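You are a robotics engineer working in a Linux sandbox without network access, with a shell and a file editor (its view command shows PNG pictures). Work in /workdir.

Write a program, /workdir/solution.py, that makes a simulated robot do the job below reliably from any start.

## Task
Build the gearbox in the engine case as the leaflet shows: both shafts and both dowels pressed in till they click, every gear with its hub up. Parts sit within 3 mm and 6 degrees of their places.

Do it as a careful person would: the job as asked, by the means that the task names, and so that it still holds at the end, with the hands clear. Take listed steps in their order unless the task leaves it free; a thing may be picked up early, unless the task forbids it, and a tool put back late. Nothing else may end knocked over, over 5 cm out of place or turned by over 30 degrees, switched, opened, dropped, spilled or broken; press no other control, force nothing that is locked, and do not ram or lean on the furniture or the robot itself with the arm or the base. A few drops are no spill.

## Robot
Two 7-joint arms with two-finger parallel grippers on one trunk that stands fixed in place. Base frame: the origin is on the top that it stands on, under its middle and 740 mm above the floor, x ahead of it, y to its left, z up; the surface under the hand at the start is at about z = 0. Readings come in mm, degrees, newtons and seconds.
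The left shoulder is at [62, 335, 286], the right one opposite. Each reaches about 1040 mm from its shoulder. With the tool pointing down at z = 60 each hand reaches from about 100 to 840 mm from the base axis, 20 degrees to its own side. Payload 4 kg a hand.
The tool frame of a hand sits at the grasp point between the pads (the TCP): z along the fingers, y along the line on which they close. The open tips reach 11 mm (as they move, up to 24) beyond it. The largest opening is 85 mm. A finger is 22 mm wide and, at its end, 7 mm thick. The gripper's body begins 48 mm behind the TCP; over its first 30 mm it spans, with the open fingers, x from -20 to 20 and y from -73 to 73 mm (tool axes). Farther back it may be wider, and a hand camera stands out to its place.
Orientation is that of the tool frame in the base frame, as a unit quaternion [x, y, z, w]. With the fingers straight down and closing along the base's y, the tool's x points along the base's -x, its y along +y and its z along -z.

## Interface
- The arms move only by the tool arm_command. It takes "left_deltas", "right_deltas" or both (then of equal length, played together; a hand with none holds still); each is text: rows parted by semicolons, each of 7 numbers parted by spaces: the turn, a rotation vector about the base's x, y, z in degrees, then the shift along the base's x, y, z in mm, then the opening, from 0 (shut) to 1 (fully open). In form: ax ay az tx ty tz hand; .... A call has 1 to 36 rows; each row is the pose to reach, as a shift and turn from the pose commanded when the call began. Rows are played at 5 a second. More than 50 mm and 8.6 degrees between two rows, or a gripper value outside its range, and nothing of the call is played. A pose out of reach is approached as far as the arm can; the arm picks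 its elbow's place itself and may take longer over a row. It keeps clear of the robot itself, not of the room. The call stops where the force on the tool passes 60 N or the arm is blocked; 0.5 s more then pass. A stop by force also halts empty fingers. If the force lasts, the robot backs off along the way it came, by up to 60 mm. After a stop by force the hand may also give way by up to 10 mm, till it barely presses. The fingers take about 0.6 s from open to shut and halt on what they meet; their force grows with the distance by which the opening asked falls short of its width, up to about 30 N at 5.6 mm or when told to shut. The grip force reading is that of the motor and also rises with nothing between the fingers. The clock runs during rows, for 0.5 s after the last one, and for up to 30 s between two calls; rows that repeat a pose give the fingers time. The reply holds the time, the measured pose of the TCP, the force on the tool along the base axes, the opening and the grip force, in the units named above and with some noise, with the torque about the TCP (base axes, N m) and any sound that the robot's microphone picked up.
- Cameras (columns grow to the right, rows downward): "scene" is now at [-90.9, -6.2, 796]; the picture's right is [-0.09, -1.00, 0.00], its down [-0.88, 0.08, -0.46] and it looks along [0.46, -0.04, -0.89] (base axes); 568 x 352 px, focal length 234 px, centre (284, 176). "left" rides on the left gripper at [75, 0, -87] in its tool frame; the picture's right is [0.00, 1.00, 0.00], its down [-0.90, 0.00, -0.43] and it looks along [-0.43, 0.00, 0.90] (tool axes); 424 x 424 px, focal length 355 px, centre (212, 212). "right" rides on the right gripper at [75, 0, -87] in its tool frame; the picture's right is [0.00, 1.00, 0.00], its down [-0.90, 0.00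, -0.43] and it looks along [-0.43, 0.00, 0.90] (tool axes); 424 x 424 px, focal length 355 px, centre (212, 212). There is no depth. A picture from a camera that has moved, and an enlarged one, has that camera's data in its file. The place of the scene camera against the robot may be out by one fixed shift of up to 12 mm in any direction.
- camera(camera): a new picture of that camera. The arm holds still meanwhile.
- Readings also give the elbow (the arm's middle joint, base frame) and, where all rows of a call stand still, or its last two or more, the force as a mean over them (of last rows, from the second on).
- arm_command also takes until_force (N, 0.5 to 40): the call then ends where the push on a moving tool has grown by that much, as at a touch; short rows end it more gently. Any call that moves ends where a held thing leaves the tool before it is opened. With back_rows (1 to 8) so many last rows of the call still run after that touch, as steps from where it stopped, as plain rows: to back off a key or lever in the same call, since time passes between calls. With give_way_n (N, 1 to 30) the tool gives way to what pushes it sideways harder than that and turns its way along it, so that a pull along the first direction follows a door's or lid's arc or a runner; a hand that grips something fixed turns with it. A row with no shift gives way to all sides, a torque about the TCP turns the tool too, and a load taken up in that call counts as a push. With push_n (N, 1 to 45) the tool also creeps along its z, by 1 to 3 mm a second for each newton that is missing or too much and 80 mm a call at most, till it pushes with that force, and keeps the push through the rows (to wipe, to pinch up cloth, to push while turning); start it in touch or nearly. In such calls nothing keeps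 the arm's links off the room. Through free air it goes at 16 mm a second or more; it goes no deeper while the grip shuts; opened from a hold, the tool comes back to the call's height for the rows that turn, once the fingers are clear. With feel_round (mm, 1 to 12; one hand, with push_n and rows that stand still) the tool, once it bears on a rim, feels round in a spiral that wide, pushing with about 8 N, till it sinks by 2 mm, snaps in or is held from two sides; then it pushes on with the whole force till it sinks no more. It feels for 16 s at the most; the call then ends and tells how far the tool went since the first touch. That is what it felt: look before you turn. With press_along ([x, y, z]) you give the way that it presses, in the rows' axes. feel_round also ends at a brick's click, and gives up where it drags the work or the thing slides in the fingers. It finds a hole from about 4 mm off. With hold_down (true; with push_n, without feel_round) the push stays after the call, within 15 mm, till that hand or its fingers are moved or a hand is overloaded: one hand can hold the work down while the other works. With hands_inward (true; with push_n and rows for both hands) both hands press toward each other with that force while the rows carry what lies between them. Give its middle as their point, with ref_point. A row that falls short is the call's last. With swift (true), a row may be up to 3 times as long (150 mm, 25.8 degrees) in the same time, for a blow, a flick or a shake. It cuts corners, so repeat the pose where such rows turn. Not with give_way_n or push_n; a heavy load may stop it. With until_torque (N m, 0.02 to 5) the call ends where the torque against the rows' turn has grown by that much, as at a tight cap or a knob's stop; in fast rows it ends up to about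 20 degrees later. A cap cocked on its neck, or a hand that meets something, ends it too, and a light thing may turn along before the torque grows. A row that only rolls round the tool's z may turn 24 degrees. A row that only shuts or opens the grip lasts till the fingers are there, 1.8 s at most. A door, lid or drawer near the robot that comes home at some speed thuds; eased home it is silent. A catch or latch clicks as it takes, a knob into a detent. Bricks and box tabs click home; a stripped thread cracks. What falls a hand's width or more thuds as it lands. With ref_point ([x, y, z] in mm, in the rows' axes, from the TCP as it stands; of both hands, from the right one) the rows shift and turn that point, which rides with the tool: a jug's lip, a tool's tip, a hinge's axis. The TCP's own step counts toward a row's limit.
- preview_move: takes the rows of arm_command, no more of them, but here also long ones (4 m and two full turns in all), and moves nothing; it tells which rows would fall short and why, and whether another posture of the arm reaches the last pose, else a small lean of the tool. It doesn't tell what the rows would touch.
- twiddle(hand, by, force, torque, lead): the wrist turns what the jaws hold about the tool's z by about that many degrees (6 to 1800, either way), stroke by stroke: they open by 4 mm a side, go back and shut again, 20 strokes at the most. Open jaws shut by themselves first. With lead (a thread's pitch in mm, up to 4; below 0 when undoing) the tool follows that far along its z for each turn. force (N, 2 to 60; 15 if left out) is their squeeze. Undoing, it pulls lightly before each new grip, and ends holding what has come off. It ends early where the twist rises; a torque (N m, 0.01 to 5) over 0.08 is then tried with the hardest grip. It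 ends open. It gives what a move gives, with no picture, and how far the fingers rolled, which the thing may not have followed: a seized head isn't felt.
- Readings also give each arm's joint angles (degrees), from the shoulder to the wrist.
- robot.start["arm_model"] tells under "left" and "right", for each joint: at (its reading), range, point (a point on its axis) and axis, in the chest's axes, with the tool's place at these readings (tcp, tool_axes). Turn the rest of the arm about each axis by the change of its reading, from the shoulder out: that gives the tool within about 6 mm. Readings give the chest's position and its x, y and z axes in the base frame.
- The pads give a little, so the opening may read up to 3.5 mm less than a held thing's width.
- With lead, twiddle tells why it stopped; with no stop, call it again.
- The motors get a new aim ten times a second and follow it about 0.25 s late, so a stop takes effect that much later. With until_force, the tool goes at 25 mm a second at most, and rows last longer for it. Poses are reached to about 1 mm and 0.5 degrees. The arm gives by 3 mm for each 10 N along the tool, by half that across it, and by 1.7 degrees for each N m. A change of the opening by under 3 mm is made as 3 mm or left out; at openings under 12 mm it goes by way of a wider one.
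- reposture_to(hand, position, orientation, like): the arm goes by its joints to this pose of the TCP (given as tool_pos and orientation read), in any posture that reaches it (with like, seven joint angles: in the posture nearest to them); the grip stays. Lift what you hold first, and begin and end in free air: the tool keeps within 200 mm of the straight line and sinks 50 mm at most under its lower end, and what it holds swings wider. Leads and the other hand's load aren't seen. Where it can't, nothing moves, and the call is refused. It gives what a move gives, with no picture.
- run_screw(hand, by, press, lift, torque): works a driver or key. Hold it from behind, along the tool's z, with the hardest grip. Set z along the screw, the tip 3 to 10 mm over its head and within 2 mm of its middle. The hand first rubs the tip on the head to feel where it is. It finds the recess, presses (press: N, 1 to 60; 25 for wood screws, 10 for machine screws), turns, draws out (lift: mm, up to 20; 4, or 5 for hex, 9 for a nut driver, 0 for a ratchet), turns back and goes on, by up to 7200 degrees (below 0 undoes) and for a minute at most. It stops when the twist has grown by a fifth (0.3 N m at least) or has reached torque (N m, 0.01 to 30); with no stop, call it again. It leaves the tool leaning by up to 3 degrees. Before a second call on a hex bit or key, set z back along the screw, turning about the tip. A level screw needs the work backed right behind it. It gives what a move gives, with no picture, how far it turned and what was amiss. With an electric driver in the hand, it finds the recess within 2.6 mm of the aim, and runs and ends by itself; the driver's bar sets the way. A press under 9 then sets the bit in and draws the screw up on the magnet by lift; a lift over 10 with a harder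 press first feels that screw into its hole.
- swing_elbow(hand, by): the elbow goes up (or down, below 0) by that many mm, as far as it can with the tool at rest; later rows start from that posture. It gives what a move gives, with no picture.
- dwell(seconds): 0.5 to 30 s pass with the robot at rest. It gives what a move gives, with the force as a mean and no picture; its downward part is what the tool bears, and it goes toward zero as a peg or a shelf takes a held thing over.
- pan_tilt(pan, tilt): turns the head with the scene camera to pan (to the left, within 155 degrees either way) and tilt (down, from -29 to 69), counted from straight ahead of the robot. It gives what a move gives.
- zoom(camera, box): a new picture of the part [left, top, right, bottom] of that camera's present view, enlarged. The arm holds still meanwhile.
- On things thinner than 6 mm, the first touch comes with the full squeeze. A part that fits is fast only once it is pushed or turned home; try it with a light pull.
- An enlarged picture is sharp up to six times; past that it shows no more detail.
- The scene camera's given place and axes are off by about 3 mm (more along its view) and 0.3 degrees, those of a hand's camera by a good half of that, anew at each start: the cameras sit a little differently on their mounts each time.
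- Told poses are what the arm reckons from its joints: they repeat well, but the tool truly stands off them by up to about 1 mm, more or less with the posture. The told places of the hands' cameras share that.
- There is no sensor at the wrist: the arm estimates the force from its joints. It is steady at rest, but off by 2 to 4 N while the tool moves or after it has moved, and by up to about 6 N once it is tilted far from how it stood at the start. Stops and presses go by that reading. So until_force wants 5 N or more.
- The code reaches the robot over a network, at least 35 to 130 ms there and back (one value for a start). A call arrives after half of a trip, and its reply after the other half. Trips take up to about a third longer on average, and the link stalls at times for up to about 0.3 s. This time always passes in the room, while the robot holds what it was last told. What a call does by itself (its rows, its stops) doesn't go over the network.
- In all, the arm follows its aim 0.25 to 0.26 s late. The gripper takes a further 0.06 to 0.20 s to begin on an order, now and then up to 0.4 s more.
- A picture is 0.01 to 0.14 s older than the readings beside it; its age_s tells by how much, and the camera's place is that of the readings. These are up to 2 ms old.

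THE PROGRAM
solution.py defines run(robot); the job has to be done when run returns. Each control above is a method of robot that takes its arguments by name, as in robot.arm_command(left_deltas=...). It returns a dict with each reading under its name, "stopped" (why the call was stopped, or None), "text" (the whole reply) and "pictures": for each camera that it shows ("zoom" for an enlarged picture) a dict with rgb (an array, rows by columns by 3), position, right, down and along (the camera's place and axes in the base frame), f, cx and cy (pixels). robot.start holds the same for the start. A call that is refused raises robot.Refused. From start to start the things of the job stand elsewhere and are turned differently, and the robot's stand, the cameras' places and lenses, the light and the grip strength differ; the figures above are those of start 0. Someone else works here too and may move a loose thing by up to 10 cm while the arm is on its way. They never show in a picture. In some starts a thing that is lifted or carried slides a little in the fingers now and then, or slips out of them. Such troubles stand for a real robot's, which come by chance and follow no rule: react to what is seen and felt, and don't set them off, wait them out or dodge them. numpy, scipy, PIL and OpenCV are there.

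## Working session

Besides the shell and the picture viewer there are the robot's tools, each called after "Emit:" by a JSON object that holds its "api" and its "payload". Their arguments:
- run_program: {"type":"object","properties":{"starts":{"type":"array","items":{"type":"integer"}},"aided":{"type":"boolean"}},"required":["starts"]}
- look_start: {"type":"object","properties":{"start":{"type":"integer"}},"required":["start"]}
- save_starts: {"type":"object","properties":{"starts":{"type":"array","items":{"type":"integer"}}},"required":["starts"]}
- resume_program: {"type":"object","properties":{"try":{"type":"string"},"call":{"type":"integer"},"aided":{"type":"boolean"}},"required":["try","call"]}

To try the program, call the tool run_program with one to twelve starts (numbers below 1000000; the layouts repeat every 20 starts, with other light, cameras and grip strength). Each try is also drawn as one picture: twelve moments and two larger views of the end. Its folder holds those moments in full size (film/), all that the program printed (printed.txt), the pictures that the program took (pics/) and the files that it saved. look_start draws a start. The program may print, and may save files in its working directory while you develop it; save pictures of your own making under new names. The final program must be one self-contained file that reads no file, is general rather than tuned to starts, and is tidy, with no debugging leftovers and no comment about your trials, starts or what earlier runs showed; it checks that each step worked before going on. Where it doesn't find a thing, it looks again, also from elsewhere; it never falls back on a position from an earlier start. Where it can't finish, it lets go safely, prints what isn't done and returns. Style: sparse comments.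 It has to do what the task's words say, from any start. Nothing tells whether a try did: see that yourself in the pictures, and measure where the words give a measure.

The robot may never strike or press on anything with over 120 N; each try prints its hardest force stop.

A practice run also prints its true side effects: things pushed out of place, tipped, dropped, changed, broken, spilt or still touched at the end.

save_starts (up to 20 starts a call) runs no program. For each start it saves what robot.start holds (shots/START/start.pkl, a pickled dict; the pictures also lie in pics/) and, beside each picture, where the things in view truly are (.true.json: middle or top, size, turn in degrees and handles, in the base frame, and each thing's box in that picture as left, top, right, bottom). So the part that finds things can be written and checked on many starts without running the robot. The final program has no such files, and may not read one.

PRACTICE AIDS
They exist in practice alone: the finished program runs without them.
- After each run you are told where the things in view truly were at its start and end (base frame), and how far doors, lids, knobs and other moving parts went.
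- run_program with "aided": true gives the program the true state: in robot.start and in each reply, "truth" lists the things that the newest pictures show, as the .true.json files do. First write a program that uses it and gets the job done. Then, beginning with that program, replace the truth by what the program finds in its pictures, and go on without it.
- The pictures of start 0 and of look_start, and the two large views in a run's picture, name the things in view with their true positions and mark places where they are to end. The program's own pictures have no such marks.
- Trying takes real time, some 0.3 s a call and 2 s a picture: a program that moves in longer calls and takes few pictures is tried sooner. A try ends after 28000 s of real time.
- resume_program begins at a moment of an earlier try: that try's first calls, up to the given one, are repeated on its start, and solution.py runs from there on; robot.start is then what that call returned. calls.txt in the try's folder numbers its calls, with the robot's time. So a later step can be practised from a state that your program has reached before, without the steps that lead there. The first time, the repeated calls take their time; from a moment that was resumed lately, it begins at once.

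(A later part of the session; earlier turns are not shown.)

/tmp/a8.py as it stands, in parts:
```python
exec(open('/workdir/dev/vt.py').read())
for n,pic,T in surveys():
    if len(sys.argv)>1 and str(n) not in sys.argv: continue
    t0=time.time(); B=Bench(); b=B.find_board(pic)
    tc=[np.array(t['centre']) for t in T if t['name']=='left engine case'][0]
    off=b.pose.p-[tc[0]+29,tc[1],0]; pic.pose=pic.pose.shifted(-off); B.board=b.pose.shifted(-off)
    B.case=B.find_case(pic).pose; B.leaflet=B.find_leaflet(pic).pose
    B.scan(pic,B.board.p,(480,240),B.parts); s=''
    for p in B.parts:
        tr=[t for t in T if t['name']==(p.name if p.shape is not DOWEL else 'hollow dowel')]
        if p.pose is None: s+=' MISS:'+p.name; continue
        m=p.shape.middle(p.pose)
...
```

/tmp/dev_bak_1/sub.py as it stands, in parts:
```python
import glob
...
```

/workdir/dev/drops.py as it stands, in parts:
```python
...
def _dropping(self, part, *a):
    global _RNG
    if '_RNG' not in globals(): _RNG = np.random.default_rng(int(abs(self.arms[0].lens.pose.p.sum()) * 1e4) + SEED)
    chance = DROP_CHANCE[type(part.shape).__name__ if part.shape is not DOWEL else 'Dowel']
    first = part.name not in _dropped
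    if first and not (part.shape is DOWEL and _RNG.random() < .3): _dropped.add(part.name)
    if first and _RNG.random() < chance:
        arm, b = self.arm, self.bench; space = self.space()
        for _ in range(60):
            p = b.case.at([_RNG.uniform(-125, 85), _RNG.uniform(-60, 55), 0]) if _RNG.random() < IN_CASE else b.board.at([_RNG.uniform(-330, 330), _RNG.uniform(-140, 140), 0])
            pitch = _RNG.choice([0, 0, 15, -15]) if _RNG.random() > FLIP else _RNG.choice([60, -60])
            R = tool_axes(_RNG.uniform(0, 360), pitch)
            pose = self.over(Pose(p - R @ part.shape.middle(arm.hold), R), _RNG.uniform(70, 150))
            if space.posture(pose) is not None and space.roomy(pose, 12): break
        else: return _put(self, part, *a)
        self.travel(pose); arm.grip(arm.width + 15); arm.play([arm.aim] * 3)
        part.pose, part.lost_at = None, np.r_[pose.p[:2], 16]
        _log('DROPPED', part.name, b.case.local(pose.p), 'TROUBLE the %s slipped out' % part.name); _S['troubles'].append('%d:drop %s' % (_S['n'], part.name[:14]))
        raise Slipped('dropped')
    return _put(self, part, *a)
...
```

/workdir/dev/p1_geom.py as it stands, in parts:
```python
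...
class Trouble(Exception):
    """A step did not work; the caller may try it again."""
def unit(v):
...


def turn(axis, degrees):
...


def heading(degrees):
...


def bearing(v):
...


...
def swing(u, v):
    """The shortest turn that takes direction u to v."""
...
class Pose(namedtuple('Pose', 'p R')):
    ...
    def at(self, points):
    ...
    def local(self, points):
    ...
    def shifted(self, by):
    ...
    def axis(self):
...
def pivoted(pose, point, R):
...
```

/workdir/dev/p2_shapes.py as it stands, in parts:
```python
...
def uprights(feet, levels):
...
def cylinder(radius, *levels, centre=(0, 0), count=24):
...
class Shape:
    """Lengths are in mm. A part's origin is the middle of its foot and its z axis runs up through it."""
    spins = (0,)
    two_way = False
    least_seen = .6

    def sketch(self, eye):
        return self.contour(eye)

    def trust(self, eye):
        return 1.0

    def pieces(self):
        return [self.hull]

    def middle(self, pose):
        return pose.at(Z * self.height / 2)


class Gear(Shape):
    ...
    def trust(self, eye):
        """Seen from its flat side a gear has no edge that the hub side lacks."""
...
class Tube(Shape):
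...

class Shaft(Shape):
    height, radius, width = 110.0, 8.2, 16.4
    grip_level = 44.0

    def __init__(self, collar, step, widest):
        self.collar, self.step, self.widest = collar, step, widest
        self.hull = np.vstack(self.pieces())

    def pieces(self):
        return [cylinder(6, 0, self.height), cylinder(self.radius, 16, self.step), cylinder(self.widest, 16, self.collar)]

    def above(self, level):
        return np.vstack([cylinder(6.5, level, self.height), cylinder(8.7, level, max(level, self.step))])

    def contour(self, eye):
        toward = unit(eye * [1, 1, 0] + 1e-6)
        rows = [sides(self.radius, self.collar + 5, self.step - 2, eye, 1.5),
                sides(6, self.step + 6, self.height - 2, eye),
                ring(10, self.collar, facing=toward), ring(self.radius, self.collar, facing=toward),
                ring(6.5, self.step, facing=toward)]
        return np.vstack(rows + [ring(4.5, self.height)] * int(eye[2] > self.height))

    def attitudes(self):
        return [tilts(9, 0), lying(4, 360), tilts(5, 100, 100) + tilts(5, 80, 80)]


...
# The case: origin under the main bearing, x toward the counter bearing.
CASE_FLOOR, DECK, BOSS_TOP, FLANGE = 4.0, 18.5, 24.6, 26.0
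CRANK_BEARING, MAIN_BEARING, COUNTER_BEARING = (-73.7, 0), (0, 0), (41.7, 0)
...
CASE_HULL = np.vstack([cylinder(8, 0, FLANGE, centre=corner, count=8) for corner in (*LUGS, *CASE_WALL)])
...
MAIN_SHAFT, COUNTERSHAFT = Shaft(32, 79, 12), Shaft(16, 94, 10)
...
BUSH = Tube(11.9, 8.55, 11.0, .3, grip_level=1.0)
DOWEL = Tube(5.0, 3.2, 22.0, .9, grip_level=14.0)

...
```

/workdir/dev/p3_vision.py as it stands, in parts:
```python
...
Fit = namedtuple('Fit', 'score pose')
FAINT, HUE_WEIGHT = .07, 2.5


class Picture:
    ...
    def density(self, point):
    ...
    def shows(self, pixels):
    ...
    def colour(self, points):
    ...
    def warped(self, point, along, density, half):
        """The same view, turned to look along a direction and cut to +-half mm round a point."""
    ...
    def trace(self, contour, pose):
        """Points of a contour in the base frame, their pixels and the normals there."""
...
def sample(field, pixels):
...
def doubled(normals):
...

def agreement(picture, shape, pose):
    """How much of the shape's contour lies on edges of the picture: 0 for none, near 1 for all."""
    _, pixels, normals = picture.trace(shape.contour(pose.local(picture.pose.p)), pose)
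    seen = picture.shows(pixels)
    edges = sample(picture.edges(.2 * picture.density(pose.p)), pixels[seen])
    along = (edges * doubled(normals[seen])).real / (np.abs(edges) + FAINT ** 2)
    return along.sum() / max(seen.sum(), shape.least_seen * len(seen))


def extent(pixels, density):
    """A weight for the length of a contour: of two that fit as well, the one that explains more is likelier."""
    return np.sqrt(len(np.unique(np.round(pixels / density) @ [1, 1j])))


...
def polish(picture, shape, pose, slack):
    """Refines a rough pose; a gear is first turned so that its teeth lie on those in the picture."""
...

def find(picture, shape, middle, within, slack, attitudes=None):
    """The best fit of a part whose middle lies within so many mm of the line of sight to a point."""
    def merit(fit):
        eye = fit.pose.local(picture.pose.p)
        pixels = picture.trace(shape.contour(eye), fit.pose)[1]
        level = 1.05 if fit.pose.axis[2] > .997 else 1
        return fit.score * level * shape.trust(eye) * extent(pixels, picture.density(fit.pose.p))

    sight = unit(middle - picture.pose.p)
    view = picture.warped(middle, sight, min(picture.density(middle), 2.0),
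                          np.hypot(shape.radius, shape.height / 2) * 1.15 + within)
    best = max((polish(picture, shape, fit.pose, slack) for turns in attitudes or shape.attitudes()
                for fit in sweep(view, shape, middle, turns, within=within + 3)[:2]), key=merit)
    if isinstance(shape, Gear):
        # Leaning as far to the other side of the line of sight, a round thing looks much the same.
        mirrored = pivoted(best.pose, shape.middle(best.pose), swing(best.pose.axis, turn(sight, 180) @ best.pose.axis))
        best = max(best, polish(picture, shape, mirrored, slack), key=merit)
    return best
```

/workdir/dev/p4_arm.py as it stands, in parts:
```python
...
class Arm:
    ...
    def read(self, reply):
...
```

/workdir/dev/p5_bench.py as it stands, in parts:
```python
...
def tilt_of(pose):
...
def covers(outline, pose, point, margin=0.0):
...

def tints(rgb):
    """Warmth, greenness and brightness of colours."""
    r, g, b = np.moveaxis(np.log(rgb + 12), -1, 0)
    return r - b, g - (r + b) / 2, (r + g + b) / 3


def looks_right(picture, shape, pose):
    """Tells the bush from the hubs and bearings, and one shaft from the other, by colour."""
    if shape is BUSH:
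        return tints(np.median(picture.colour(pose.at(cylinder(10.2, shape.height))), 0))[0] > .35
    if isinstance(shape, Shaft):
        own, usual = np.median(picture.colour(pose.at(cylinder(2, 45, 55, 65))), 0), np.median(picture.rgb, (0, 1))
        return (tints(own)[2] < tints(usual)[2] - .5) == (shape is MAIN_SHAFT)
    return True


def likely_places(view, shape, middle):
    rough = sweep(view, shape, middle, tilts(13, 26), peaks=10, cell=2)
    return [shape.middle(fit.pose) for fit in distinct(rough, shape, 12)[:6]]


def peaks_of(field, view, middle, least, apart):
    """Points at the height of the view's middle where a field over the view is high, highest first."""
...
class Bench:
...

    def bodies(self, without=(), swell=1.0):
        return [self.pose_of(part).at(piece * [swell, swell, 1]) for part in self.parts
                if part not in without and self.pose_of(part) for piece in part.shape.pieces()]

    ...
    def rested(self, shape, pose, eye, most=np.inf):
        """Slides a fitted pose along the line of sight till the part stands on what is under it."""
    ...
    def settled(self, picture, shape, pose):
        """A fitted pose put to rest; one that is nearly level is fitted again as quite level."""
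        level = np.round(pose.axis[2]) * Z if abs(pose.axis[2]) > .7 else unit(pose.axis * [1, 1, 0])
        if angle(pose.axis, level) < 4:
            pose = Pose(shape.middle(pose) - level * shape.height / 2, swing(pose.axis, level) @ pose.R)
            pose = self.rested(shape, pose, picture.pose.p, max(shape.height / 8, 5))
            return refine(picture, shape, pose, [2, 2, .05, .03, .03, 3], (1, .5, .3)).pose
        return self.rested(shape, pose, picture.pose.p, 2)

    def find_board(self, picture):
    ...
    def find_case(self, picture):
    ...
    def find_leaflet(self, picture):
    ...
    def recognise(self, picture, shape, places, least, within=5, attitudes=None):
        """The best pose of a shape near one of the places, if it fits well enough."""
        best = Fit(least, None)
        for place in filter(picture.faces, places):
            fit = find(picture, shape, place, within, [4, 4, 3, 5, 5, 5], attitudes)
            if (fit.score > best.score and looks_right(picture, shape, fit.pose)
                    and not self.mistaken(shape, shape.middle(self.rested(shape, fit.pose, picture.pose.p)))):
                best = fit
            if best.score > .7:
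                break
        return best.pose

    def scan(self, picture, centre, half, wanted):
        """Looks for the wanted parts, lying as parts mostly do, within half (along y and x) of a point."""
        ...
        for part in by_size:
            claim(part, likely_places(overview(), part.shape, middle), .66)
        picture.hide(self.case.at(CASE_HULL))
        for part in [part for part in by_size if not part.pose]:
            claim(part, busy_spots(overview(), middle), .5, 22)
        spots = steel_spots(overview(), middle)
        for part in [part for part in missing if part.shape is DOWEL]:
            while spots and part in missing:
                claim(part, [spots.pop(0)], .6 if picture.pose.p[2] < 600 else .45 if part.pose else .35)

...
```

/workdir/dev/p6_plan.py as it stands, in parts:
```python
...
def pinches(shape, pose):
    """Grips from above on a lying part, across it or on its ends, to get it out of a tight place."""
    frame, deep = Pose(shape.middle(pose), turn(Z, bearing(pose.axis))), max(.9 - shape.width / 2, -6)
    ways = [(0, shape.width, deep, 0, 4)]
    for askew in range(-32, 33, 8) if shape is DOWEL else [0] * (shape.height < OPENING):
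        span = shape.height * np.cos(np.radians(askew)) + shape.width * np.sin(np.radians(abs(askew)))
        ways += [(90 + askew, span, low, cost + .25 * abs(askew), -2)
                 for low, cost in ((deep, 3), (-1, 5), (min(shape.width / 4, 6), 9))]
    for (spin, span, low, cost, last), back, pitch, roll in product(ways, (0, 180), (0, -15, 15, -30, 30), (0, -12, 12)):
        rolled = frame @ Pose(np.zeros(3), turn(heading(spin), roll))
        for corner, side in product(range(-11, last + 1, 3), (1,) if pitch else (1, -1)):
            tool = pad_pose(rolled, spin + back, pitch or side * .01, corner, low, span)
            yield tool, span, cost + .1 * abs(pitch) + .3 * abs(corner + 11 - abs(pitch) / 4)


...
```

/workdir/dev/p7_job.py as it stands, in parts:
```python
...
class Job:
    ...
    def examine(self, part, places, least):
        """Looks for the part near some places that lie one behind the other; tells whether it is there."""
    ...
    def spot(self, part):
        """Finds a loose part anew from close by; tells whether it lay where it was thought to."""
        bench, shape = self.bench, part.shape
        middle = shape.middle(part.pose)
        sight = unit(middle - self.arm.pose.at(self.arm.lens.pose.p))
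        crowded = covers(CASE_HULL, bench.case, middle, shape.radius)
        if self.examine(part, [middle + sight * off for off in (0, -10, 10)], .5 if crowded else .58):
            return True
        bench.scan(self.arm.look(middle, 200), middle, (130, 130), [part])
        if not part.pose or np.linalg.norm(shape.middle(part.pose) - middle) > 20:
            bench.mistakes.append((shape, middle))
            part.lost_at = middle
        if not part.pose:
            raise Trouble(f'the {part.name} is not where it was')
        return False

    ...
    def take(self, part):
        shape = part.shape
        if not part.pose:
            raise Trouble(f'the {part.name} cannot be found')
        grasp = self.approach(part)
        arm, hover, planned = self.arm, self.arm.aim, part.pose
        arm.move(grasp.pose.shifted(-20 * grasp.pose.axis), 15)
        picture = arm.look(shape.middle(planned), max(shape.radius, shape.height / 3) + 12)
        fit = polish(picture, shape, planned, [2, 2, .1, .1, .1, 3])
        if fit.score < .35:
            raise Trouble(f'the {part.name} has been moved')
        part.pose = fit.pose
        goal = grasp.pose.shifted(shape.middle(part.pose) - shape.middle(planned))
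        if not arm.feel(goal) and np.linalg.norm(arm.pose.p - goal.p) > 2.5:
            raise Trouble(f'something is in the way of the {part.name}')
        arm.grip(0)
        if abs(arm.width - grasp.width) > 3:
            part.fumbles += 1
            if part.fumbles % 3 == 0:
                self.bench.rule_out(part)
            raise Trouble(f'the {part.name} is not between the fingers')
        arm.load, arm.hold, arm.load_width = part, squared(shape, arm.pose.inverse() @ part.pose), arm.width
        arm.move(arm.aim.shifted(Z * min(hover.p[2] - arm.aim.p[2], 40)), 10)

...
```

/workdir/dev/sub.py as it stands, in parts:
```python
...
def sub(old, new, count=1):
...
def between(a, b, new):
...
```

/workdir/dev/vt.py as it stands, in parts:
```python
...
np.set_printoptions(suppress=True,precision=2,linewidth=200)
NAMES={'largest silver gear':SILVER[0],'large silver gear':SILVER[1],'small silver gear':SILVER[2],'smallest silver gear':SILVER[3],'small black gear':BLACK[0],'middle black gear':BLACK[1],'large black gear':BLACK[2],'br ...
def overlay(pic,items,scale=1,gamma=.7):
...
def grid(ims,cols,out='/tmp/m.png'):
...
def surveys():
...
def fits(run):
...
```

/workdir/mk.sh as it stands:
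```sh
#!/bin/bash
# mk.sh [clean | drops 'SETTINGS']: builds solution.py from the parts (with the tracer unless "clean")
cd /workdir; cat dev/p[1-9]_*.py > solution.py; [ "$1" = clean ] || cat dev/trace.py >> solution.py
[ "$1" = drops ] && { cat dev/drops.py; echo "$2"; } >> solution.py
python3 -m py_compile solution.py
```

```bash
cd /workdir; cat > /tmp/ed1.py <<'E'
exec(open('/workdir/dev/sub.py').read())
sub("CASE_FLOOR, DECK, BOSS_TOP, FLANGE = 4.0,","CASE_FLOOR, DECK, BOSS_TOP, FLANGE = 5.0,")
sub("""    least_seen = .6

    def sketch""","""    least_seen = .6
    level_bias = 1.05

    def sketch""")
sub("""class Shaft(Shape):
""","""class Dowel(Tube):
    level_bias = 1.25

    def sheen(self, eye):
        \"\"\"The streaks of light that run along the polished side.\"\"\"
        return uprights(self.radius * heading(bearing(eye) + np.arange(-50, 51, 20)), np.linspace(3, self.height - 3, 7))

    def sketch(self, eye):
        broadside = abs(unit(eye - Z * self.height / 2)[2]) < .4
        return np.vstack([self.contour(eye)] + [self.sheen(eye)] * int(broadside))


class Shaft(Shape):
""")
sub("DOWEL = Tube(5.0","DOWEL = Dowel(5.0")
between("def tints(rgb):","def likely_places","")
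sub("""def find(picture, shape, middle, within, slack, attitudes=None):
""","""def tints(rgb):
    \"\"\"Warmth, greenness and brightness of colours.\"\"\"
    r, g, b = np.moveaxis(np.log(rgb + 12), -1, 0)
    return r - b, g - (r + b) / 2, (r + g + b) / 3


def looks_right(picture, shape, fit):
    \"\"\"Tells the bush and the shafts by their colour, and a dowel from ribs and holes by its sheen.\"\"\"
    pose = fit.pose
    if shape is BUSH:
        return tints(np.median(picture.colour(pose.at(cylinder(10.2, shape.height))), 0))[0] > .35
    if isinstance(shape, Shaft):
        own, usual = np.median(picture.colour(pose.at(cylinder(2, 45, 55, 65))), 0), np.median(picture.rgb, (0, 1))
        return (tints(own)[2] < tints(usual)[2] - .5) == (shape is MAIN_SHAFT)
    if shape is DOWEL and picture.pose.p[2] < HEAD_LEVEL and fit.score < .72:
        sheen = shape.sheen(pose.local(picture.pose.p))
        return abs(pose.axis[2]) < .5 and alignment(picture, sheen, pose, .4).sum() > .4 * len(sheen)
    return True


def find(picture, shape, middle, within, slack, attitudes=None):
""")
between("def agreement(picture, shape, pose):","def extent(",'''def alignment(picture, contour, pose, blur):
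    """For each point of a contour that shows, how well an edge of the picture runs along it."""
    _, pixels, normals = picture.trace(contour, pose)
    seen = picture.shows(pixels)
    edges = sample(picture.edges(blur * picture.density(pose.p)), pixels[seen])
    return (edges * doubled(normals[seen])).real / (np.abs(edges) + FAINT ** 2)


def agreement(picture, shape, pose):
    """How much of the shape's contour lies on edges of the picture: 0 for none, near 1 for all."""
    contour = shape.contour(pose.local(picture.pose.p))
    along = alignment(picture, contour, pose, .2)
    return along.sum() / max(len(along), shape.least_seen * len(contour))


''')
sub("""        level = 1.05 if fit.pose.axis[2] > .997 else 1
        return fit.score * level * shape.trust(eye) * extent(pixels, picture.density(fit.pose.p))
""","""        level = fit.pose.axis[2] > .997 or shape.two_way and abs(fit.pose.axis[2]) < .15
        odds = shape.trust(eye) * (shape.level_bias if level else 1) * (1 if looks_right(picture, shape, fit) else .5)
        return fit.score * odds * extent(pixels, picture.density(fit.pose.p))
""")
sub("looks_right(picture, shape, fit.pose)","looks_right(picture, shape, fit)")
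sub("FAINT, HUE_WEIGHT = .07, 2.5\n","FAINT, HUE_WEIGHT = .07, 2.5\nHEAD_LEVEL = 600\n")
sub(".6 if picture.pose.p[2] < 600 else",".55 if picture.pose.p[2] < HEAD_LEVEL else")
sub("pose = self.rested(shape, pose, picture.pose.p, max(shape.height / 8, 5))","pose = self.rested(shape, pose, picture.pose.p, max(shape.height / 8, 5) + shape.radius / 3 * (not level[2]))")
sub("(min(shape.width / 4, 6), 9)","(min(shape.width / 3, 8) - .8, 9)")
sub("""        crowded = covers(CASE_HULL, bench.case, middle, shape.radius)
        if self.examine(part, [middle + sight * off for off in (0, -10, 10)], .5 if crowded else .58):
""","""        if self.examine(part, [middle + sight * off for off in (0, -10, 10)], .47 if bench.obscure(part) else .58):
""")
sub("""    def bodies(self, without=(), swell=1.0):""","""    def obscure(self, part):
        \"\"\"Whether a part shows poorly as it lies: in the case, or as a gear on its edge.\"\"\"
        on_edge = isinstance(part.shape, Gear) and abs(part.pose.axis[2]) < .5
        return on_edge or covers(CASE_HULL, self.case, part.shape.middle(part.pose), part.shape.radius)

    def bodies(self, without=(), swell=1.0):""")
sub("""        if fit.score < .35:
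            raise Trouble(f'the {part.name} has been moved')
        part.pose = fit.pose
""","""        if fit.score > (.5 if self.bench.obscure(part) else .35):
            part.pose = fit.pose
        elif not self.bench.obscure(part):
            raise Trouble(f'the {part.name} has been moved')
""")
sub("type(part.shape).__name__ if part.shape is not DOWEL else 'Dowel'","x",0)
E
python3 /tmp/ed1.py; cat > /tmp/e3.py <<'E'
exec(open('/workdir/dev/vt.py').read())
inv={id(v):k for k,v in NAMES.items()}
B=Bench(); B.rested=lambda s,p,e:p
res=[];ims=[]
for d0 in sorted(glob.glob('/workdir/runs/02[3-5]_start*')):
    run=d0.split('/')[-1]; by={}
    for d in fits(run):
        if d['shape'] is DOWEL and d['fn']=='find' and d['where'] in('examine','spot'): by.setdefault(d['n'],[]).append(d)
    for n,ds in by.items():
        p=ds[0]['pic']; pose=B.recognise(p,DOWEL,[d['start'] for d in ds],.47,14)
        ts=[t for t in ds[0]['truth'] if t['name']=='hollow dowel']; c0=ds[0]['start']
        there=min([np.linalg.norm(np.cross(t['centre']-c0,unit(c0-p.pose.p))) for t in ts]+[99])
        if pose is None:
            if there<15: print(run,n,'MISSED',round(there)); c=c0
            else: res.append('-'); continue
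        else:
            c=DOWEL.middle(pose); t=min(ts,key=lambda t:np.linalg.norm(t['centre']-c)) if ts else None
            e=99 if t is None else np.linalg.norm(np.cross(t['centre']-c,unit(c-p.pose.p)))
            if e<2.5: res.append('+'); continue
            print(run,n,'WRONG %.1f'%e,round(there),'t%.0f'%tilt_of(pose),agreement(p,DOWEL,pose))
        v=p.warped(c,unit(c-p.pose.p),3.5,27); im=overlay(v,[(DOWEL,pose)] if pose else [])[:190,:190].copy(); cv2.putText(im,'%s:%d'%(run[-2:],n),(3,14),0,.45,(255,255,0),1); ims.append(im)
print(res.count('+'),res.count('-')); grid(ims,8)
E
time python3 /tmp/e3.py
```

```text
025_start48 366 WRONG 7.5 10 t89 0.6038772401465083
025_start48 368 MISSED 7
025_start48 384 WRONG 6.8 7 t85 0.5201710021636522
025_start48 400 MISSED 7
025_start52 649 WRONG 4.8 20 t95 0.5029062851541322
025_start52 665 WRONG 3.7 20 t92 0.5662195179176623
025_start52 686 WRONG 5.3 22 t92 0.49466921587577
025_start54 415 WRONG 3.2 1 t94 0.4905151025731771
025_start54 478 WRONG 4.8 20 t66 0.6525052599626753
74 20
real	0m48.432s
user	0m48.289s
sys	0m0.300s
```

```bash
cd /workdir; time python3 /tmp/a8.py
```

```text
20 5s  1 2 14(t32) 1 0 1 1 0 1 2 0 2
21 5s  1 1 1 1 1 1 1 1 1 1 1 1
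22 8s  1 1 1 1 1 0 2 1 1 1 1 1
23 10s  0 1 0 0 0 0 0 0 0 0 0 0
24 5s  2 3 3 3 1 2 3 2 1 3 1 3
25 7s  1 1 1 1 1 1 1 2 1 1 1 1
26 9s  0 1 1 MISS:large silver gear MISS:small black gear 0 1 1 0 0 0 1
27 10s  1 1 1 1 1 1 1 1 1 1 1 1
28 6s  1 1 1 1 1 1 1 1 1 1 1 0
29 7s  0 1 0 1 0 0 1 1 0 1 1 0
30 7s  1 1 MISS:largest silver gear 1 1 1 1 1 1 1 0 1
real	1m20.140s
user	1m20.805s
sys	0m0.396s
```

View /tmp/m.png

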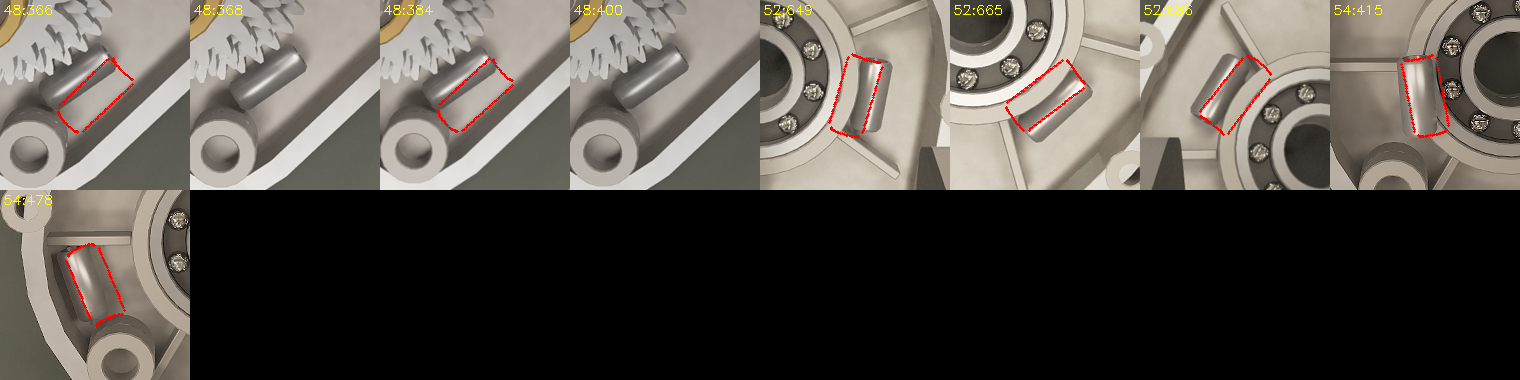

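```bash
cd /workdir; cat > /tmp/e4.py <<'E'
exec(open('/workdir/dev/vt.py').read())
for n,pic,T in surveys():
    if n!=20: continue
    B=Bench(); b=B.find_board(pic)
    tc=[np.array(t['centre']) for t in T if t['name']=='left engine case'][0]
    off=b.pose.p-[tc[0]+29,tc[1],0]; pic.pose=pic.pose.shifted(-off); B.board=b.pose.shifted(-off)
    B.case=B.find_case(pic).pose; B.leaflet=B.find_leaflet(pic).pose
    B.scan(pic,B.board.p,(480,240),B.parts); p=B.parts[2]; t=[t for t in T if t['name']==p.name][0]; print(t['centre'],t['tilt'],p.shape.middle(p.pose),p.pose.axis,agreement(pic,p.shape,p.pose))
    c=np.array(t['centre']); v=pic.warped(c,unit(c-pic.pose.p),3,60); grid([overlay(v,[]),overlay(v,[(p.shape,p.pose)])],2)
E
python3 /tmp/e4.py
```

```text
[201.0, 300.0, 15.0] 15 [197.08 297.33  27.74] [-0.36 -0.63  0.68] 0.7817760566280202
```

View /tmp/m.png

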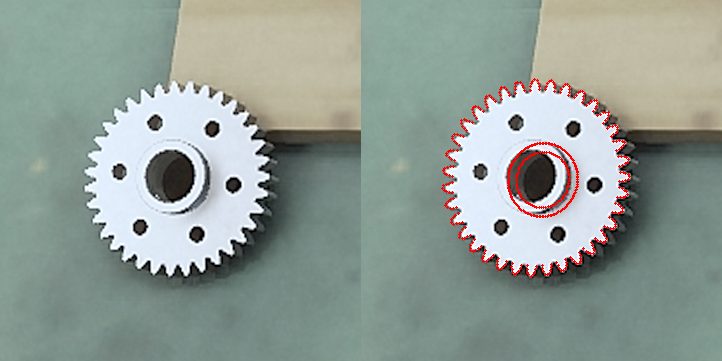

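```bash
cd /workdir; cat >> /tmp/e4.py <<'E'
    sh=p.shape; sight=unit(c-pic.pose.p); best=p.pose
    m=pivoted(best,sh.middle(best),swing(best.axis,turn(sight,180)@best.axis))
    for k in range(2):
        f=polish(pic,sh,m,[4,4,3,5,5,5]); print(f.score,sh.middle(f.pose),tilt_of(f.pose)); m=f.pose
    for pose in (best,m):
        eye=pose.local(pic.pose.p); print(unit(eye),extent(pic.trace(sh.contour(eye),pose)[1],pic.density(pose.p)),alignment(pic,sh.hub[:72],pose,.2).mean(),alignment(pic,sh.hub[72:],pose,.2).mean(),len(sh.contour(eye)))
E
python3 /tmp/e4.py
```

```text
[201.0, 300.0, 15.0] 15 [197.08 297.33  27.74] [-0.36 -0.63  0.68] 0.7817760566280202
0.7855315412693499 [198.56 297.82  22.7 ] 14.563914121220302
0.7852614624606047 [199.91 299.22  19.21] 14.675445535596902
[0.11 0.32 0.94] 21.0 0.6760629712065758 0.740872238713625 527
[-0.13 -0.33  0.94] 21.047565179849187 0.989308700953832 0.4784210900956759 527
```

```bash
cd /workdir; cat > /tmp/ed2.py <<'E'
exec(open('/workdir/dev/sub.py').read())
sub("""        best = max(best, polish(picture, shape, mirrored, slack), key=merit)
""","""        best = max(best, polish(picture, shape, mirrored, slack), key=lambda fit: merit(fit) * (7 + abs(fit.pose.axis[2])))
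""")
E
python3 /tmp/ed2.py; python3 /tmp/a8.py 20; ./mk.sh
```

```text
20 5s  1 2 1 1 0 1 1 0 1 2 0 2
```

Emit:
{"api": "run_program", "payload": {"starts": [60,61,62,63,64,65,66,67,68,69], "aided": true}}

```text
start 60: the program ran to its end; ended at 640 s after 371 calls; force stops 0; side effects: none; picture: runs/026_start60/film.png
truly, at the start (base frame, mm): largest silver gear middle [201.0, 300.0, 15.0], turned 144.0 degrees; small black gear middle [457.0, -138.0, 20.0], turned -168.0 degrees; large silver gear middle [341.0, 234.0, 20.0], turned -17.0 degrees; middle black gear middle [275.0, -330.0, 20.0], turned -90.0 degrees; small silver gear middle [441.0, 57.0, 20.0], turned 95.0 degrees; large black gear middle [200.0, -289.0, 14.0], turned -86.0 degrees; smallest silver gear middle [233.0, 156.0, 20.0], turned 115.0 degrees; bronze bush middle [297.0, -424.0, 6.0], turned 160.0 degrees; black main shaft middle [440.0, -230.0, 71.0], turned -90.0 degrees; silver countershaft middle [440.0, -290.0, 71.0], turned -90.0 degrees; hollow dowel middle [499.0, 59.0, 5.0], turned 135.0 degrees; hollow dowel middle [420.0, -115.0, 17.0], turned -4.0 degrees; gearbox leaflet middle [625.0, -40.0, 133.0], turned -90.0 degrees; gearbox parts board middle [350.0, -40.0, 15.0], turned -90.0 degrees; left engine case middle [321.0, -40.0, 27.0], turned -90.0 degrees
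truly, at the end (base frame, mm): largest silver gear middle [325.0, -103.0, 44.0], turned 132.0 degrees; large silver gear middle [325.0, -103.0, 60.0], turned -93.0 degrees; small silver gear middle [325.0, -103.0, 76.0], turned 51.0 degrees; large black gear middle [326.0, -62.0, 92.0], turned -12.0 degrees; smallest silver gear middle [326.0, -103.0, 92.0], turned 100.0 degrees; bronze bush middle [326.0, -103.0, 105.0], turned 159.0 degrees; black main shaft middle [325.0, -62.0, 75.0], turned -30.0 degrees; silver countershaft middle [325.0, -103.0, 75.0], turned -90.0 degrees; hollow dowel middle [368.0, -136.0, 41.0], turned 122.0 degrees; orange shop t-shirt middle [407.0, 533.0, 44.0], its own corners (two of the hem, then the upper outer ends) [[399.0, 627.0, 3.0], [426.0, 523.0, 2.0], [279.0, 614.0, 12.0], [467.0, 602.0, 1.0]], the middle of its top edge [376.0, 423.0, 5.0], 12% lying open
fitted 12, 371 calls, sim 640 s, real 442 s []

start 61: the program ran to its end; ended at 566 s after 330 calls; force stops 0; side effects: none; picture: runs/026_start61/film.png
truly, at the start (base frame, mm): largest silver gear middle [223.0, 175.0, 20.0], turned -74.0 degrees; small black gear middle [384.0, -223.0, 20.0], turned -66.0 degrees; large silver gear middle [427.0, 305.0, 20.0], turned 36.0 degrees; middle black gear middle [185.0, -326.0, 8.0], turned -21.0 degrees; small silver gear middle [475.0, 84.0, 20.0], turned -78.0 degrees; large black gear middle [180.0, -84.0, 8.0], turned 13.0 degrees; smallest silver gear middle [269.0, 288.0, 20.0], turned -101.0 degrees; bronze bush middle [245.0, -422.0, 6.0], turned -161.0 degrees; black main shaft middle [440.0, -230.0, 71.0], turned -90.0 degrees; silver countershaft middle [440.0, -290.0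, 71.0], turned -90.0 degrees; hollow dowel middle [461.0, -137.0, 17.0], turned 101.0 degrees; hollow dowel middle [424.0, -31.0, 18.0], turned -73.0 degrees; left engine case middle [321.0, -40.0, 27.0], turned -90.0 degrees; gearbox parts board middle [350.0, -40.0, 15.0], turned -90.0 degrees; gearbox leaflet middle [618.0, -31.0, 133.0], turned -90.0 degrees
truly, at the end (base frame, mm): largest silver gear middle [325.0, -103.0, 44.0], turned -117.0 degrees; large silver gear middle [325.0, -103.0, 60.0], turned -9.0 degrees; small silver gear middle [325.0, -103.0, 76.0], turned -93.0 degrees; large black gear middle [325.0, -62.0, 92.0], turned -62.0 degrees; smallest silver gear middle [325.0, -103.0, 92.0], turned -71.0 degrees; black main shaft middle [325.0, -62.0, 75.0], turned -31.0 degrees; hollow dowel middle [368.0, -136.0, 41.0], turned 127.0 degrees; hollow dowel middle [291.0, 47.0, 41.0], turned 152.0 degrees; orange shop t-shirt middle [408.0, 533.0, 44.0], its own corners (two of the hem, then the upper outer ends) [[400.0, 627.0, 3.0], [426.0, 523.0, 2.0], [279.0, 614.0, 12.0], [467.0, 602.0, 1.0]], the middle of its top edge [376.0, 423.0, 5.0], 12% lying open
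fitted 12, 330 calls, sim 566 s, real 369 s []

start 62: the program ran to its end; ended at 602 s after 355 calls; force stops 0; side effects: none; picture: runs/026_start62/film.png
truly, at the start (base frame, mm): largest silver gear middle [237.0, 308.0, 20.0], turned 127.0 degrees; small black gear middle [475.0, 150.0, 20.0], turned 147.0 degrees; large silver gear middle [296.0, 426.0, 15.0], turned -55.0 degrees; middle black gear middle [196.0, -278.0, 8.0], turned -45.0 degrees; small silver gear middle [457.0, 35.0, 20.0], turned 3.0 degrees; large black gear middle [180.0, -62.0, 8.0], turned -147.0 degrees; smallest silver gear middle [197.0, 181.0, 8.0], turned 133.0 degrees; bronze bush middle [476.0, -248.0, 18.0], turned -88.0 degrees; black main shaft middle [440.0, -130.0, 71.0], turned -90.0 degrees; silver countershaft middle [440.0, -190.0, 71.0], turned -90.0 degrees; hollow dowel middle [290.0, 199.0, 17.0], turned 53.0 degrees; hollow dowel middle [411.0, 203.0, 17.0], turned 169.0 degrees; gearbox leaflet middle [616.0, 7.0, 133.0], turned -91.0 degrees; left engine case middle [321.0, 60.0, 27.0], turned -90.0 degrees; gearbox parts board middle [350.0, 60.0, 15.0], turned -90.0 degrees
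truly, at the end (base frame, mm): largest silver gear middle [325.0, -3.0, 44.0], turned 113.0 degrees; small black gear middle [325.0, 38.0, 60.0], turned 143.0 degrees; large silver gear middle [325.0, -3.0, 60.0], turned -135.0 degrees; small silver gear middle [325.0, -3.0, 76.0], turned 19.0 degrees; large black gear middle [326.0, 38.0, 92.0], turned 138.0 degrees; smallest silver gear middle [325.0, -3.0, 92.0], turned 58.0 degrees; hollow dowel middle [368.0, -36.0, 41.0], turned -40.0 degrees; hollow dowel middle [291.0, 147.0, 41.0], turned 153.0 degrees; orange shop t-shirt middle [407.0, 633.0, 44.0], its own corners (two of the hem, then the upper outer ends) [[399.0, 727.0, 3.0], [426.0, 623.0, 2.0], [279.0, 714.0, 12.0], [467.0, 702.0, 1.0]], the middle of its top edge [375.0, 523.0, 5.0], 12% lying open
fitted 12, 355 calls, sim 602 s, real 430 s []

start 63: the program ran to its end; ended at 723 s after 408 calls; force stops 0; side effects: none; picture: runs/026_start63/film.png
truly, at the start (base frame, mm): largest silver gear middle [127.0, 121.0, 8.0], turned 13.0 degrees; small black gear middle [248.0, -228.0, 20.0], turned -175.0 degrees; large silver gear middle [405.0, 318.0, 17.0], turned 160.0 degrees; middle black gear middle [205.0, -357.0, 20.0], turned -38.0 degrees; small silver gear middle [313.0, 138.0, 20.0], turned -112.0 degrees; large black gear middle [150.0, -121.0, 14.0], turned -84.0 degrees; smallest silver gear middle [149.0, 266.0, 8.0], turned 57.0 degrees; bronze bush middle [271.0, -373.0, 18.0], turned 36.0 degrees; black main shaft middle [390.0, -230.0, 71.0], turned -90.0 degrees; silver countershaft middle [390.0, -290.0, 71.0], turned -90.0 degrees; hollow dowel middle [364.0, 109.0, 17.0], turned -90.0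 degrees; hollow dowel middle [429.0, -157.0, 17.0], turned -159.0 degrees; gearbox leaflet middle [565.0, -91.0, 133.0], turned -90.0 degrees; gearbox parts board middle [300.0, -40.0, 15.0], turned -90.0 degrees; left engine case middle [271.0, -40.0, 27.0], turned -90.0 degrees
truly, at the end (base frame, mm): largest silver gear middle [275.0, -103.0, 44.0], turned -21.0 degrees; large silver gear middle [275.0, -103.0, 60.0], turned 126.0 degrees; small silver gear middle [276.0, -103.0, 76.0], turned -157.0 degrees; large black gear middle [276.0, -62.0, 92.0], turned -8.0 degrees; smallest silver gear middle [276.0, -103.0, 92.0], turned -23.0 degrees; black main shaft middle [275.0, -62.0, 75.0], turned -32.0 degrees; hollow dowel middle [364.0, 109.0, 17.0], turned -90.0 degrees; hollow dowel middle [429.0, -157.0, 17.0], turned -159.0 degrees; gearbox parts board middle [300.0, -40.0, 15.0], turned -90.0 degrees; left engine case middle [271.0, -40.0, 27.0], turned -90.0 degrees; gearbox leaflet middle [565.0, -91.0, 133.0], turned -90.0 degrees
SystemError: too many troubles
fitted 9, 408 calls, sim 721 s, real 505 s ['237:bronze bush is not at its seat', '257:bronze bush is not where it was', '317:bronze bush is not where it was', '408:bronze bush is not where it was']

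start 64: the program ran to its end; ended at 802 s after 445 calls; force stops 0; side effects: none; picture: runs/026_start64/film.png
truly, at the start (base frame, mm): largest silver gear middle [235.0, 286.0, 20.0], turned -122.0 degrees; small black gear middle [449.0, 34.0, 20.0], turned 32.0 degrees; large silver gear middle [430.0, 296.0, 20.0], turned -16.0 degrees; middle black gear middle [183.0, -326.0, 8.0], turned 73.0 degrees; small silver gear middle [469.0, 101.0, 20.0], turned 113.0 degrees; large black gear middle [199.0, -107.0, 14.0], turned -139.0 degrees; smallest silver gear middle [191.0, 185.0, 8.0], turned -30.0 degrees; bronze bush middle [203.0, -418.0, 6.0], turned 160.0 degrees; black main shaft middle [440.0, -230.0, 71.0], turned -90.0 degrees; silver countershaft middle [440.0, -290.0, 71.0], turned -90.0 degrees; hollow dowel middle [310.0, 118.0, 17.0], turned 146.0 degrees; hollow dowel middle [501.0, 177.0, 5.0], turned 177.0 degrees; left engine case middle [321.0, -40.0, 27.0], turned -90.0 degrees; gearbox parts board middle [350.0, -40.0, 15.0], turned -90.0 degrees; gearbox leaflet middle [621.0, 4.0, 133.0], turned -87.0 degrees
truly, at the end (base frame, mm): largest silver gear middle [325.0, -103.0, 44.0], turned -153.0 degrees; small black gear middle [325.0, -62.0, 60.0], turned 17.0 degrees; large silver gear middle [326.0, -103.0, 60.0], turned -61.0 degrees; small silver gear middle [326.0, -103.0, 76.0], turned 67.0 degrees; large black gear middle [326.0, -62.0, 92.0], turned -50.0 degrees; smallest silver gear middle [325.0, -103.0, 92.0], turned -104.0 degrees; bronze bush middle [326.0, -103.0, 105.0], turned 145.0 degrees; black main shaft middle [325.0, -62.0, 75.0], turned -61.0 degrees; silver countershaft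 middle [325.0, -103.0, 75.0], turned -31.0 degrees; hollow dowel middle [291.0, 47.0, 41.0], turned 110.0 degrees; hollow dowel middle [368.0, -136.0, 41.0], turned -62.0 degrees; orange shop t-shirt middle [408.0, 533.0, 44.0], its own corners (two of the hem, then the upper outer ends) [[400.0, 627.0, 3.0], [426.0, 523.0, 2.0], [279.0, 614.0, 12.0], [467.0, 602.0, 1.0]], the middle of its top edge [376.0, 423.0, 5.0], 12% lying open
fitted 12, 445 calls, sim 802 s, real 496 s []

start 65: the program ran to its end; ended at 595 s after 368 calls; force stops 0; side effects: none; picture: runs/026_start65/film.png
truly, at the start (base frame, mm): largest silver gear middle [144.0, 133.0, 14.0], turned -160.0 degrees; small black gear middle [306.0, -141.0, 20.0], turned -180.0 degrees; large silver gear middle [394.0, 325.0, 20.0], turned 13.0 degrees; middle black gear middle [162.0, -321.0, 16.0], turned 68.0 degrees; small silver gear middle [390.0, -100.0, 20.0], turned -51.0 degrees; large black gear middle [150.0, -91.0, 14.0], turned 67.0 degrees; smallest silver gear middle [159.0, 214.0, 15.0], turned 48.0 degrees; bronze bush middle [243.0, -380.0, 6.0], turned -27.0 degrees; black main shaft middle [390.0, -180.0, 71.0], turned -90.0 degrees; silver countershaft middle [390.0, -240.0, 71.0], turned -90.0 degrees; hollow dowel middle [373.0, 134.0, 18.0], turned 75.0 degrees; hollow dowel middle [263.0, 154.0, 17.0], turned -22.0 degrees; gearbox leaflet middle [558.0, 21.0, 133.0], turned -94.0 degrees; left engine case middle [271.0, 10.0, 27.0], turned -90.0 degrees; gearbox parts board middle [300.0, 10.0, 15.0], turned -90.0 degrees
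truly, at the end (base frame, mm): largest silver gear middle [275.0, -53.0, 44.0], turned 171.0 degrees; small black gear middle [275.0, -12.0, 60.0], turned 167.0 degrees; large silver gear middle [275.0, -53.0, 60.0], turned -23.0 degrees; small silver gear middle [275.0, -53.0, 76.0], turned -62.0 degrees; large black gear middle [275.0, -12.0, 92.0], turned -168.0 degrees; smallest silver gear middle [275.0, -53.0, 92.0], turned -44.0 degrees; black main shaft middle [275.0, -12.0, 75.0], turned -60.0 degrees; hollow dowel middle [318.0, -86.0, 41.0], turned 21.0 degrees; hollow dowel middle [241.0, 97.0, 41.0], turned 144.0 degrees; orange shop t-shirt middle [357.0, 583.0, 44.0], its own corners (two of the hem, then the upper outer ends) [[349.0, 677.0, 3.0], [376.0, 573.0, 2.0], [229.0, 664.0, 12.0], [417.0, 652.0, 1.0]], the middle of its top edge [326.0, 473.0, 5.0], 12% lying open
fitted 12, 368 calls, sim 595 s, real 378 s ['221:bronze bush slipped out']

start 66: the program ran to its end; ended at 705 s after 400 calls; force stops 0; side effects: none; picture: runs/026_start66/film.png
truly, at the start (base frame, mm): largest silver gear middle [175.0, 319.0, 20.0], turned 154.0 degrees; small black gear middle [439.0, 88.0, 15.0], turned 49.0 degrees; large silver gear middle [200.0, 437.0, 8.0], turned -54.0 degrees; middle black gear middle [194.0, -245.0, 20.0], turned 138.0 degrees; small silver gear middle [423.0, 176.0, 20.0], turned 103.0 degrees; large black gear middle [121.0, -70.0, 8.0], turned 12.0 degrees; smallest silver gear middle [134.0, 196.0, 8.0], turned 145.0 degrees; bronze bush middle [351.0, -172.0, 18.0], turned 95.0 degrees; black main shaft middle [390.0, -130.0, 71.0], turned -90.0 degrees; silver countershaft middle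 [390.0, -190.0, 71.0], turned -90.0 degrees; hollow dowel middle [392.0, 229.0, 17.0], turned -38.0 degrees; hollow dowel middle [422.0, -162.0, 17.0], turned 177.0 degrees; gearbox leaflet middle [575.0, 47.0, 133.0], turned -88.0 degrees; gearbox parts board middle [300.0, 60.0, 15.0], turned -90.0 degrees; left engine case middle [271.0, 60.0, 27.0], turned -90.0 degrees; orange shop t-shirt middle [357.0, 633.0, 44.0], its own corners (two of the hem, then the upper outer ends) [[349.0, 727.0, 3.0], [376.0, 623.0, 2.0], [229.0, 714.0, 12.0], [417.0, 702.0, 1.0]], the middle of its top edge [325.0, 523.0, 5.0], 12% lying open
truly, at the end (base frame, mm): largest silver gear middle [275.0, -3.0, 44.0], turned 144.0 degrees; small black gear middle [275.0, 38.0, 60.0], turned -26.0 degrees; large silver gear middle [275.0, -3.0, 60.0], turned 126.0 degrees; small silver gear middle [276.0, -3.0, 76.0], turned 148.0 degrees; large black gear middle [275.0, 38.0, 92.0], turned 67.0 degrees; smallest silver gear middle [276.0, -3.0, 92.0], turned 85.0 degrees; bronze bush middle [275.0, -3.0, 105.0], turned 140.0 degrees; black main shaft middle [275.0, 38.0, 75.0], turned -44.0 degrees; silver countershaft middle [275.0, -3.0, 75.0], turned -90.0 degrees; hollow dowel middle [241.0, 147.0, 41.0], turned 174.0 degrees; hollow dowel middle [318.0, -36.0, 41.0], turned -49.0 degrees; orange shop t-shirt middle [357.0, 633.0, 44.0], its own corners (two of the hem, then the upper outer ends) [[349.0, 727.0, 3.0], [376.0, 623.0, 2.0], [229.0, 714.0, 12.0], [417.0, 702.0, 1.0]], the middle of its top edge [325.0, 523.0, 5.0], 12% lying open
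fitted 12, 399 calls, sim 704 s, real 444 s []

start 67: the program ran to its end; ended at 213 s after 132 calls; force stops 0; side effects: none; picture: runs/026_start67/film.png
truly, at the start (base frame, mm): largest silver gear middle [133.0, 68.0, 8.0], turned 101.0 degrees; small black gear middle [414.0, -190.0, 20.0], turned -126.0 degrees; large silver gear middle [341.0, 222.0, 20.0], turned 113.0 degrees; middle black gear middle [175.0, -357.0, 20.0], turned 16.0 degrees; small silver gear middle [378.0, 114.0, 20.0], turned -121.0 degrees; large black gear middle [153.0, -131.0, 15.0], turned 56.0 degrees; smallest silver gear middle [202.0, 193.0, 20.0], turned 81.0 degrees; bronze bush middle [378.0, -438.0, 18.0], turned 7.0 degrees; black main shaft middle [390.0, -280.0, 71.0], turned -90.0 degrees; silver countershaft middle [390.0, -340.0, 71.0], turned -90.0 degrees; hollow dowel middle [427.0, -55.0, 17.0], turned 134.0 degrees; gearbox leaflet middle [561.0, -59.0, 133.0], turned -88.0 degrees; left engine case middle [271.0, -90.0, 27.0], turned -90.0 degrees; gearbox parts board middle [300.0, -90.0, 15.0], turned -90.0 degrees
truly, at the end (base frame, mm): largest silver gear middle [133.0, 68.0, 8.0], turned 101.0 degrees; small black gear middle [414.0, -190.0, 20.0], turned -126.0 degrees; large silver gear middle [341.0, 222.0, 20.0], turned 113.0 degrees; middle black gear middle [175.0, -357.0, 20.0], turned 16.0 degrees; small silver gear middle [378.0, 114.0, 20.0], turned -121.0 degrees; large black gear middle [153.0, -131.0, 15.0], turned 56.0 degrees; smallest silver gear middle [202.0, 193.0, 20.0], turned 81.0 degrees; bronze bush middle [378.0, -438.0, 18.0], turned 7.0 degrees; black main shaft middle [275.0,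 -112.0, 75.0], turned -61.0 degrees; silver countershaft middle [345.0, -228.0, 67.0], turned -46.0 degrees; hollow dowel middle [427.0, -55.0, 17.0], turned 134.0 degrees; orange shop t-shirt middle [357.0, 483.0, 44.0], its own corners (two of the hem, then the upper outer ends) [[349.0, 577.0, 3.0], [376.0, 473.0, 2.0], [229.0, 564.0, 12.0], [417.0, 552.0, 1.0]], the middle of its top edge [326.0, 373.0, 5.0], 12% lying open; gearbox leaflet middle [561.0, -59.0, 133.0], turned -88.0 degrees
SystemError: too many troubles
fitted 1, 132 calls, sim 213 s, real 140 s ['54:silver countershaft slipped out', '132:silver countershaft cannot be found']

start 68: the program ran to its end; ended at 592 s after 368 calls; force stops 0; side effects: none; picture: runs/026_start68/film.png
truly, at the start (base frame, mm): largest silver gear middle [126.0, 190.0, 8.0], turned 3.0 degrees; small black gear middle [418.0, 128.0, 20.0], turned 112.0 degrees; large silver gear middle [422.0, 381.0, 20.0], turned 166.0 degrees; middle black gear middle [207.0, -198.0, 20.0], turned 61.0 degrees; small silver gear middle [356.0, 265.0, 20.0], turned -143.0 degrees; large black gear middle [310.0, -174.0, 20.0], turned -51.0 degrees; smallest silver gear middle [219.0, 396.0, 20.0], turned 159.0 degrees; bronze bush middle [272.0, -248.0, 18.0], turned -113.0 degrees; black main shaft middle [390.0, -130.0, 71.0], turned -90.0 degrees; silver countershaft middle [390.0, -190.0, 71.0], turned -90.0 degrees; hollow dowel middle [273.0, -121.0, 17.0], turned -105.0 degrees; hollow dowel middle [298.0, -97.0, 17.0], turned 2.0 degrees; gearbox leaflet middle [566.0, 108.0, 133.0], turned -93.0 degrees; left engine case middle [271.0, 60.0, 27.0], turned -90.0 degrees; gearbox parts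 board middle [300.0, 60.0, 15.0], turned -90.0 degrees; orange shop t-shirt middle [358.0, 633.0, 44.0], its own corners (two of the hem, then the upper outer ends) [[350.0, 727.0, 3.0], [376.0, 623.0, 2.0], [229.0, 714.0, 12.0], [417.0, 702.0, 1.0]], the middle of its top edge [326.0, 523.0, 5.0], 12% lying open
truly, at the end (base frame, mm): largest silver gear middle [275.0, -3.0, 44.0], turned -24.0 degrees; large silver gear middle [275.0, -3.0, 60.0], turned 45.0 degrees; small silver gear middle [275.0, -3.0, 76.0], turned 127.0 degrees; large black gear middle [275.0, 38.0, 92.0], turned -36.0 degrees; smallest silver gear middle [275.0, -3.0, 92.0], turned 98.0 degrees; bronze bush middle [275.0, -3.0, 105.0], turned -69.0 degrees; black main shaft middle [275.0, 38.0, 75.0], turned -45.0 degrees; silver countershaft middle [275.0, -3.0, 75.0], turned -90.0 degrees; hollow dowel middle [318.0, -36.0, 41.0], turned -71.0 degrees; orange shop t-shirt middle [358.0, 633.0, 44.0], its own corners (two of the hem, then the upper outer ends) [[350.0, 727.0, 3.0], [376.0, 623.0, 2.0], [229.0, 714.0, 12.0], [417.0, 702.0, 1.0]], the middle of its top edge [326.0, 523.0, 5.0], 12% lying open
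fitted 12, 368 calls, sim 592 s, real 403 s ['223:bronze bush is not at its seat']

start 69: the program ran to its end; ended at 571 s after 355 calls; force stops 0; side effects: none; picture: runs/026_start69/film.png
truly, at the start (base frame, mm): largest silver gear middle [199.0, 174.0, 15.0], turned -164.0 degrees; small black gear middle [328.0, -264.0, 20.0], turned 144.0 degrees; large silver gear middle [369.0, 290.0, 20.0], turned 35.0 degrees; middle black gear middle [199.0, -371.0, 8.0], turned -20.0 degrees; small silver gear middle [449.0, 67.0, 20.0], turned 7.0 degrees; large black gear middle [184.0, -36.0, 8.0], turned 155.0 degrees; smallest silver gear middle [209.0, 294.0, 15.0], turned 32.0 degrees; bronze bush middle [452.0, -379.0, 18.0], turned 115.0 degrees; black main shaft middle [440.0, -230.0, 71.0], turned -90.0 degrees; silver countershaft middle [440.0, -290.0, 71.0], turned -90.0 degrees; hollow dowel middle [410.0, 125.0, 17.0], turned -168.0 degrees; hollow dowel middle [479.0, -125.0, 17.0], turned -140.0 degrees; left engine case middle [321.0, -40.0, 27.0], turned -90.0 degrees; gearbox parts board middle [350.0, -40.0, 15.0], turned -90.0 degrees; gearbox leaflet middle [613.0, -43.0, 133.0], turned -89.0 degrees
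truly, at the end (base frame, mm): largest silver gear middle [325.0, -103.0, 44.0], turned 107.0 degrees; large silver gear middle [325.0, -103.0, 60.0], turned 36.0 degrees; small silver gear middle [325.0, -103.0, 76.0], turned -26.0 degrees; large black gear middle [325.0, -62.0, 92.0], turned 80.0 degrees; smallest silver gear middle [325.0, -103.0, 92.0], turned -26.0 degrees; black main shaft middle [325.0, -62.0, 75.0], turned -76.0 degrees; hollow dowel middle [291.0, 47.0, 41.0], turned -13.0 degrees; hollow dowel middle [368.0, -136.0, 41.0], turned -58.0 degrees; orange shop t-shirt middle [407.0, 533.0, 44.0], its own corners (two of the hem, then the upper outer ends) [[399.0, 627.0, 3.0], [426.0, 523.0, 2.0], [279.0, 614.0, 12.0], [467.0, 602.0, 1.0]], the middle of its top edge [376.0, 423.0, 5.0], 12% lying open
fitted 12, 355 calls, sim 571 s, real 397 s ['130:small silver gear slipped out', '295:second dowel has been moved']
```

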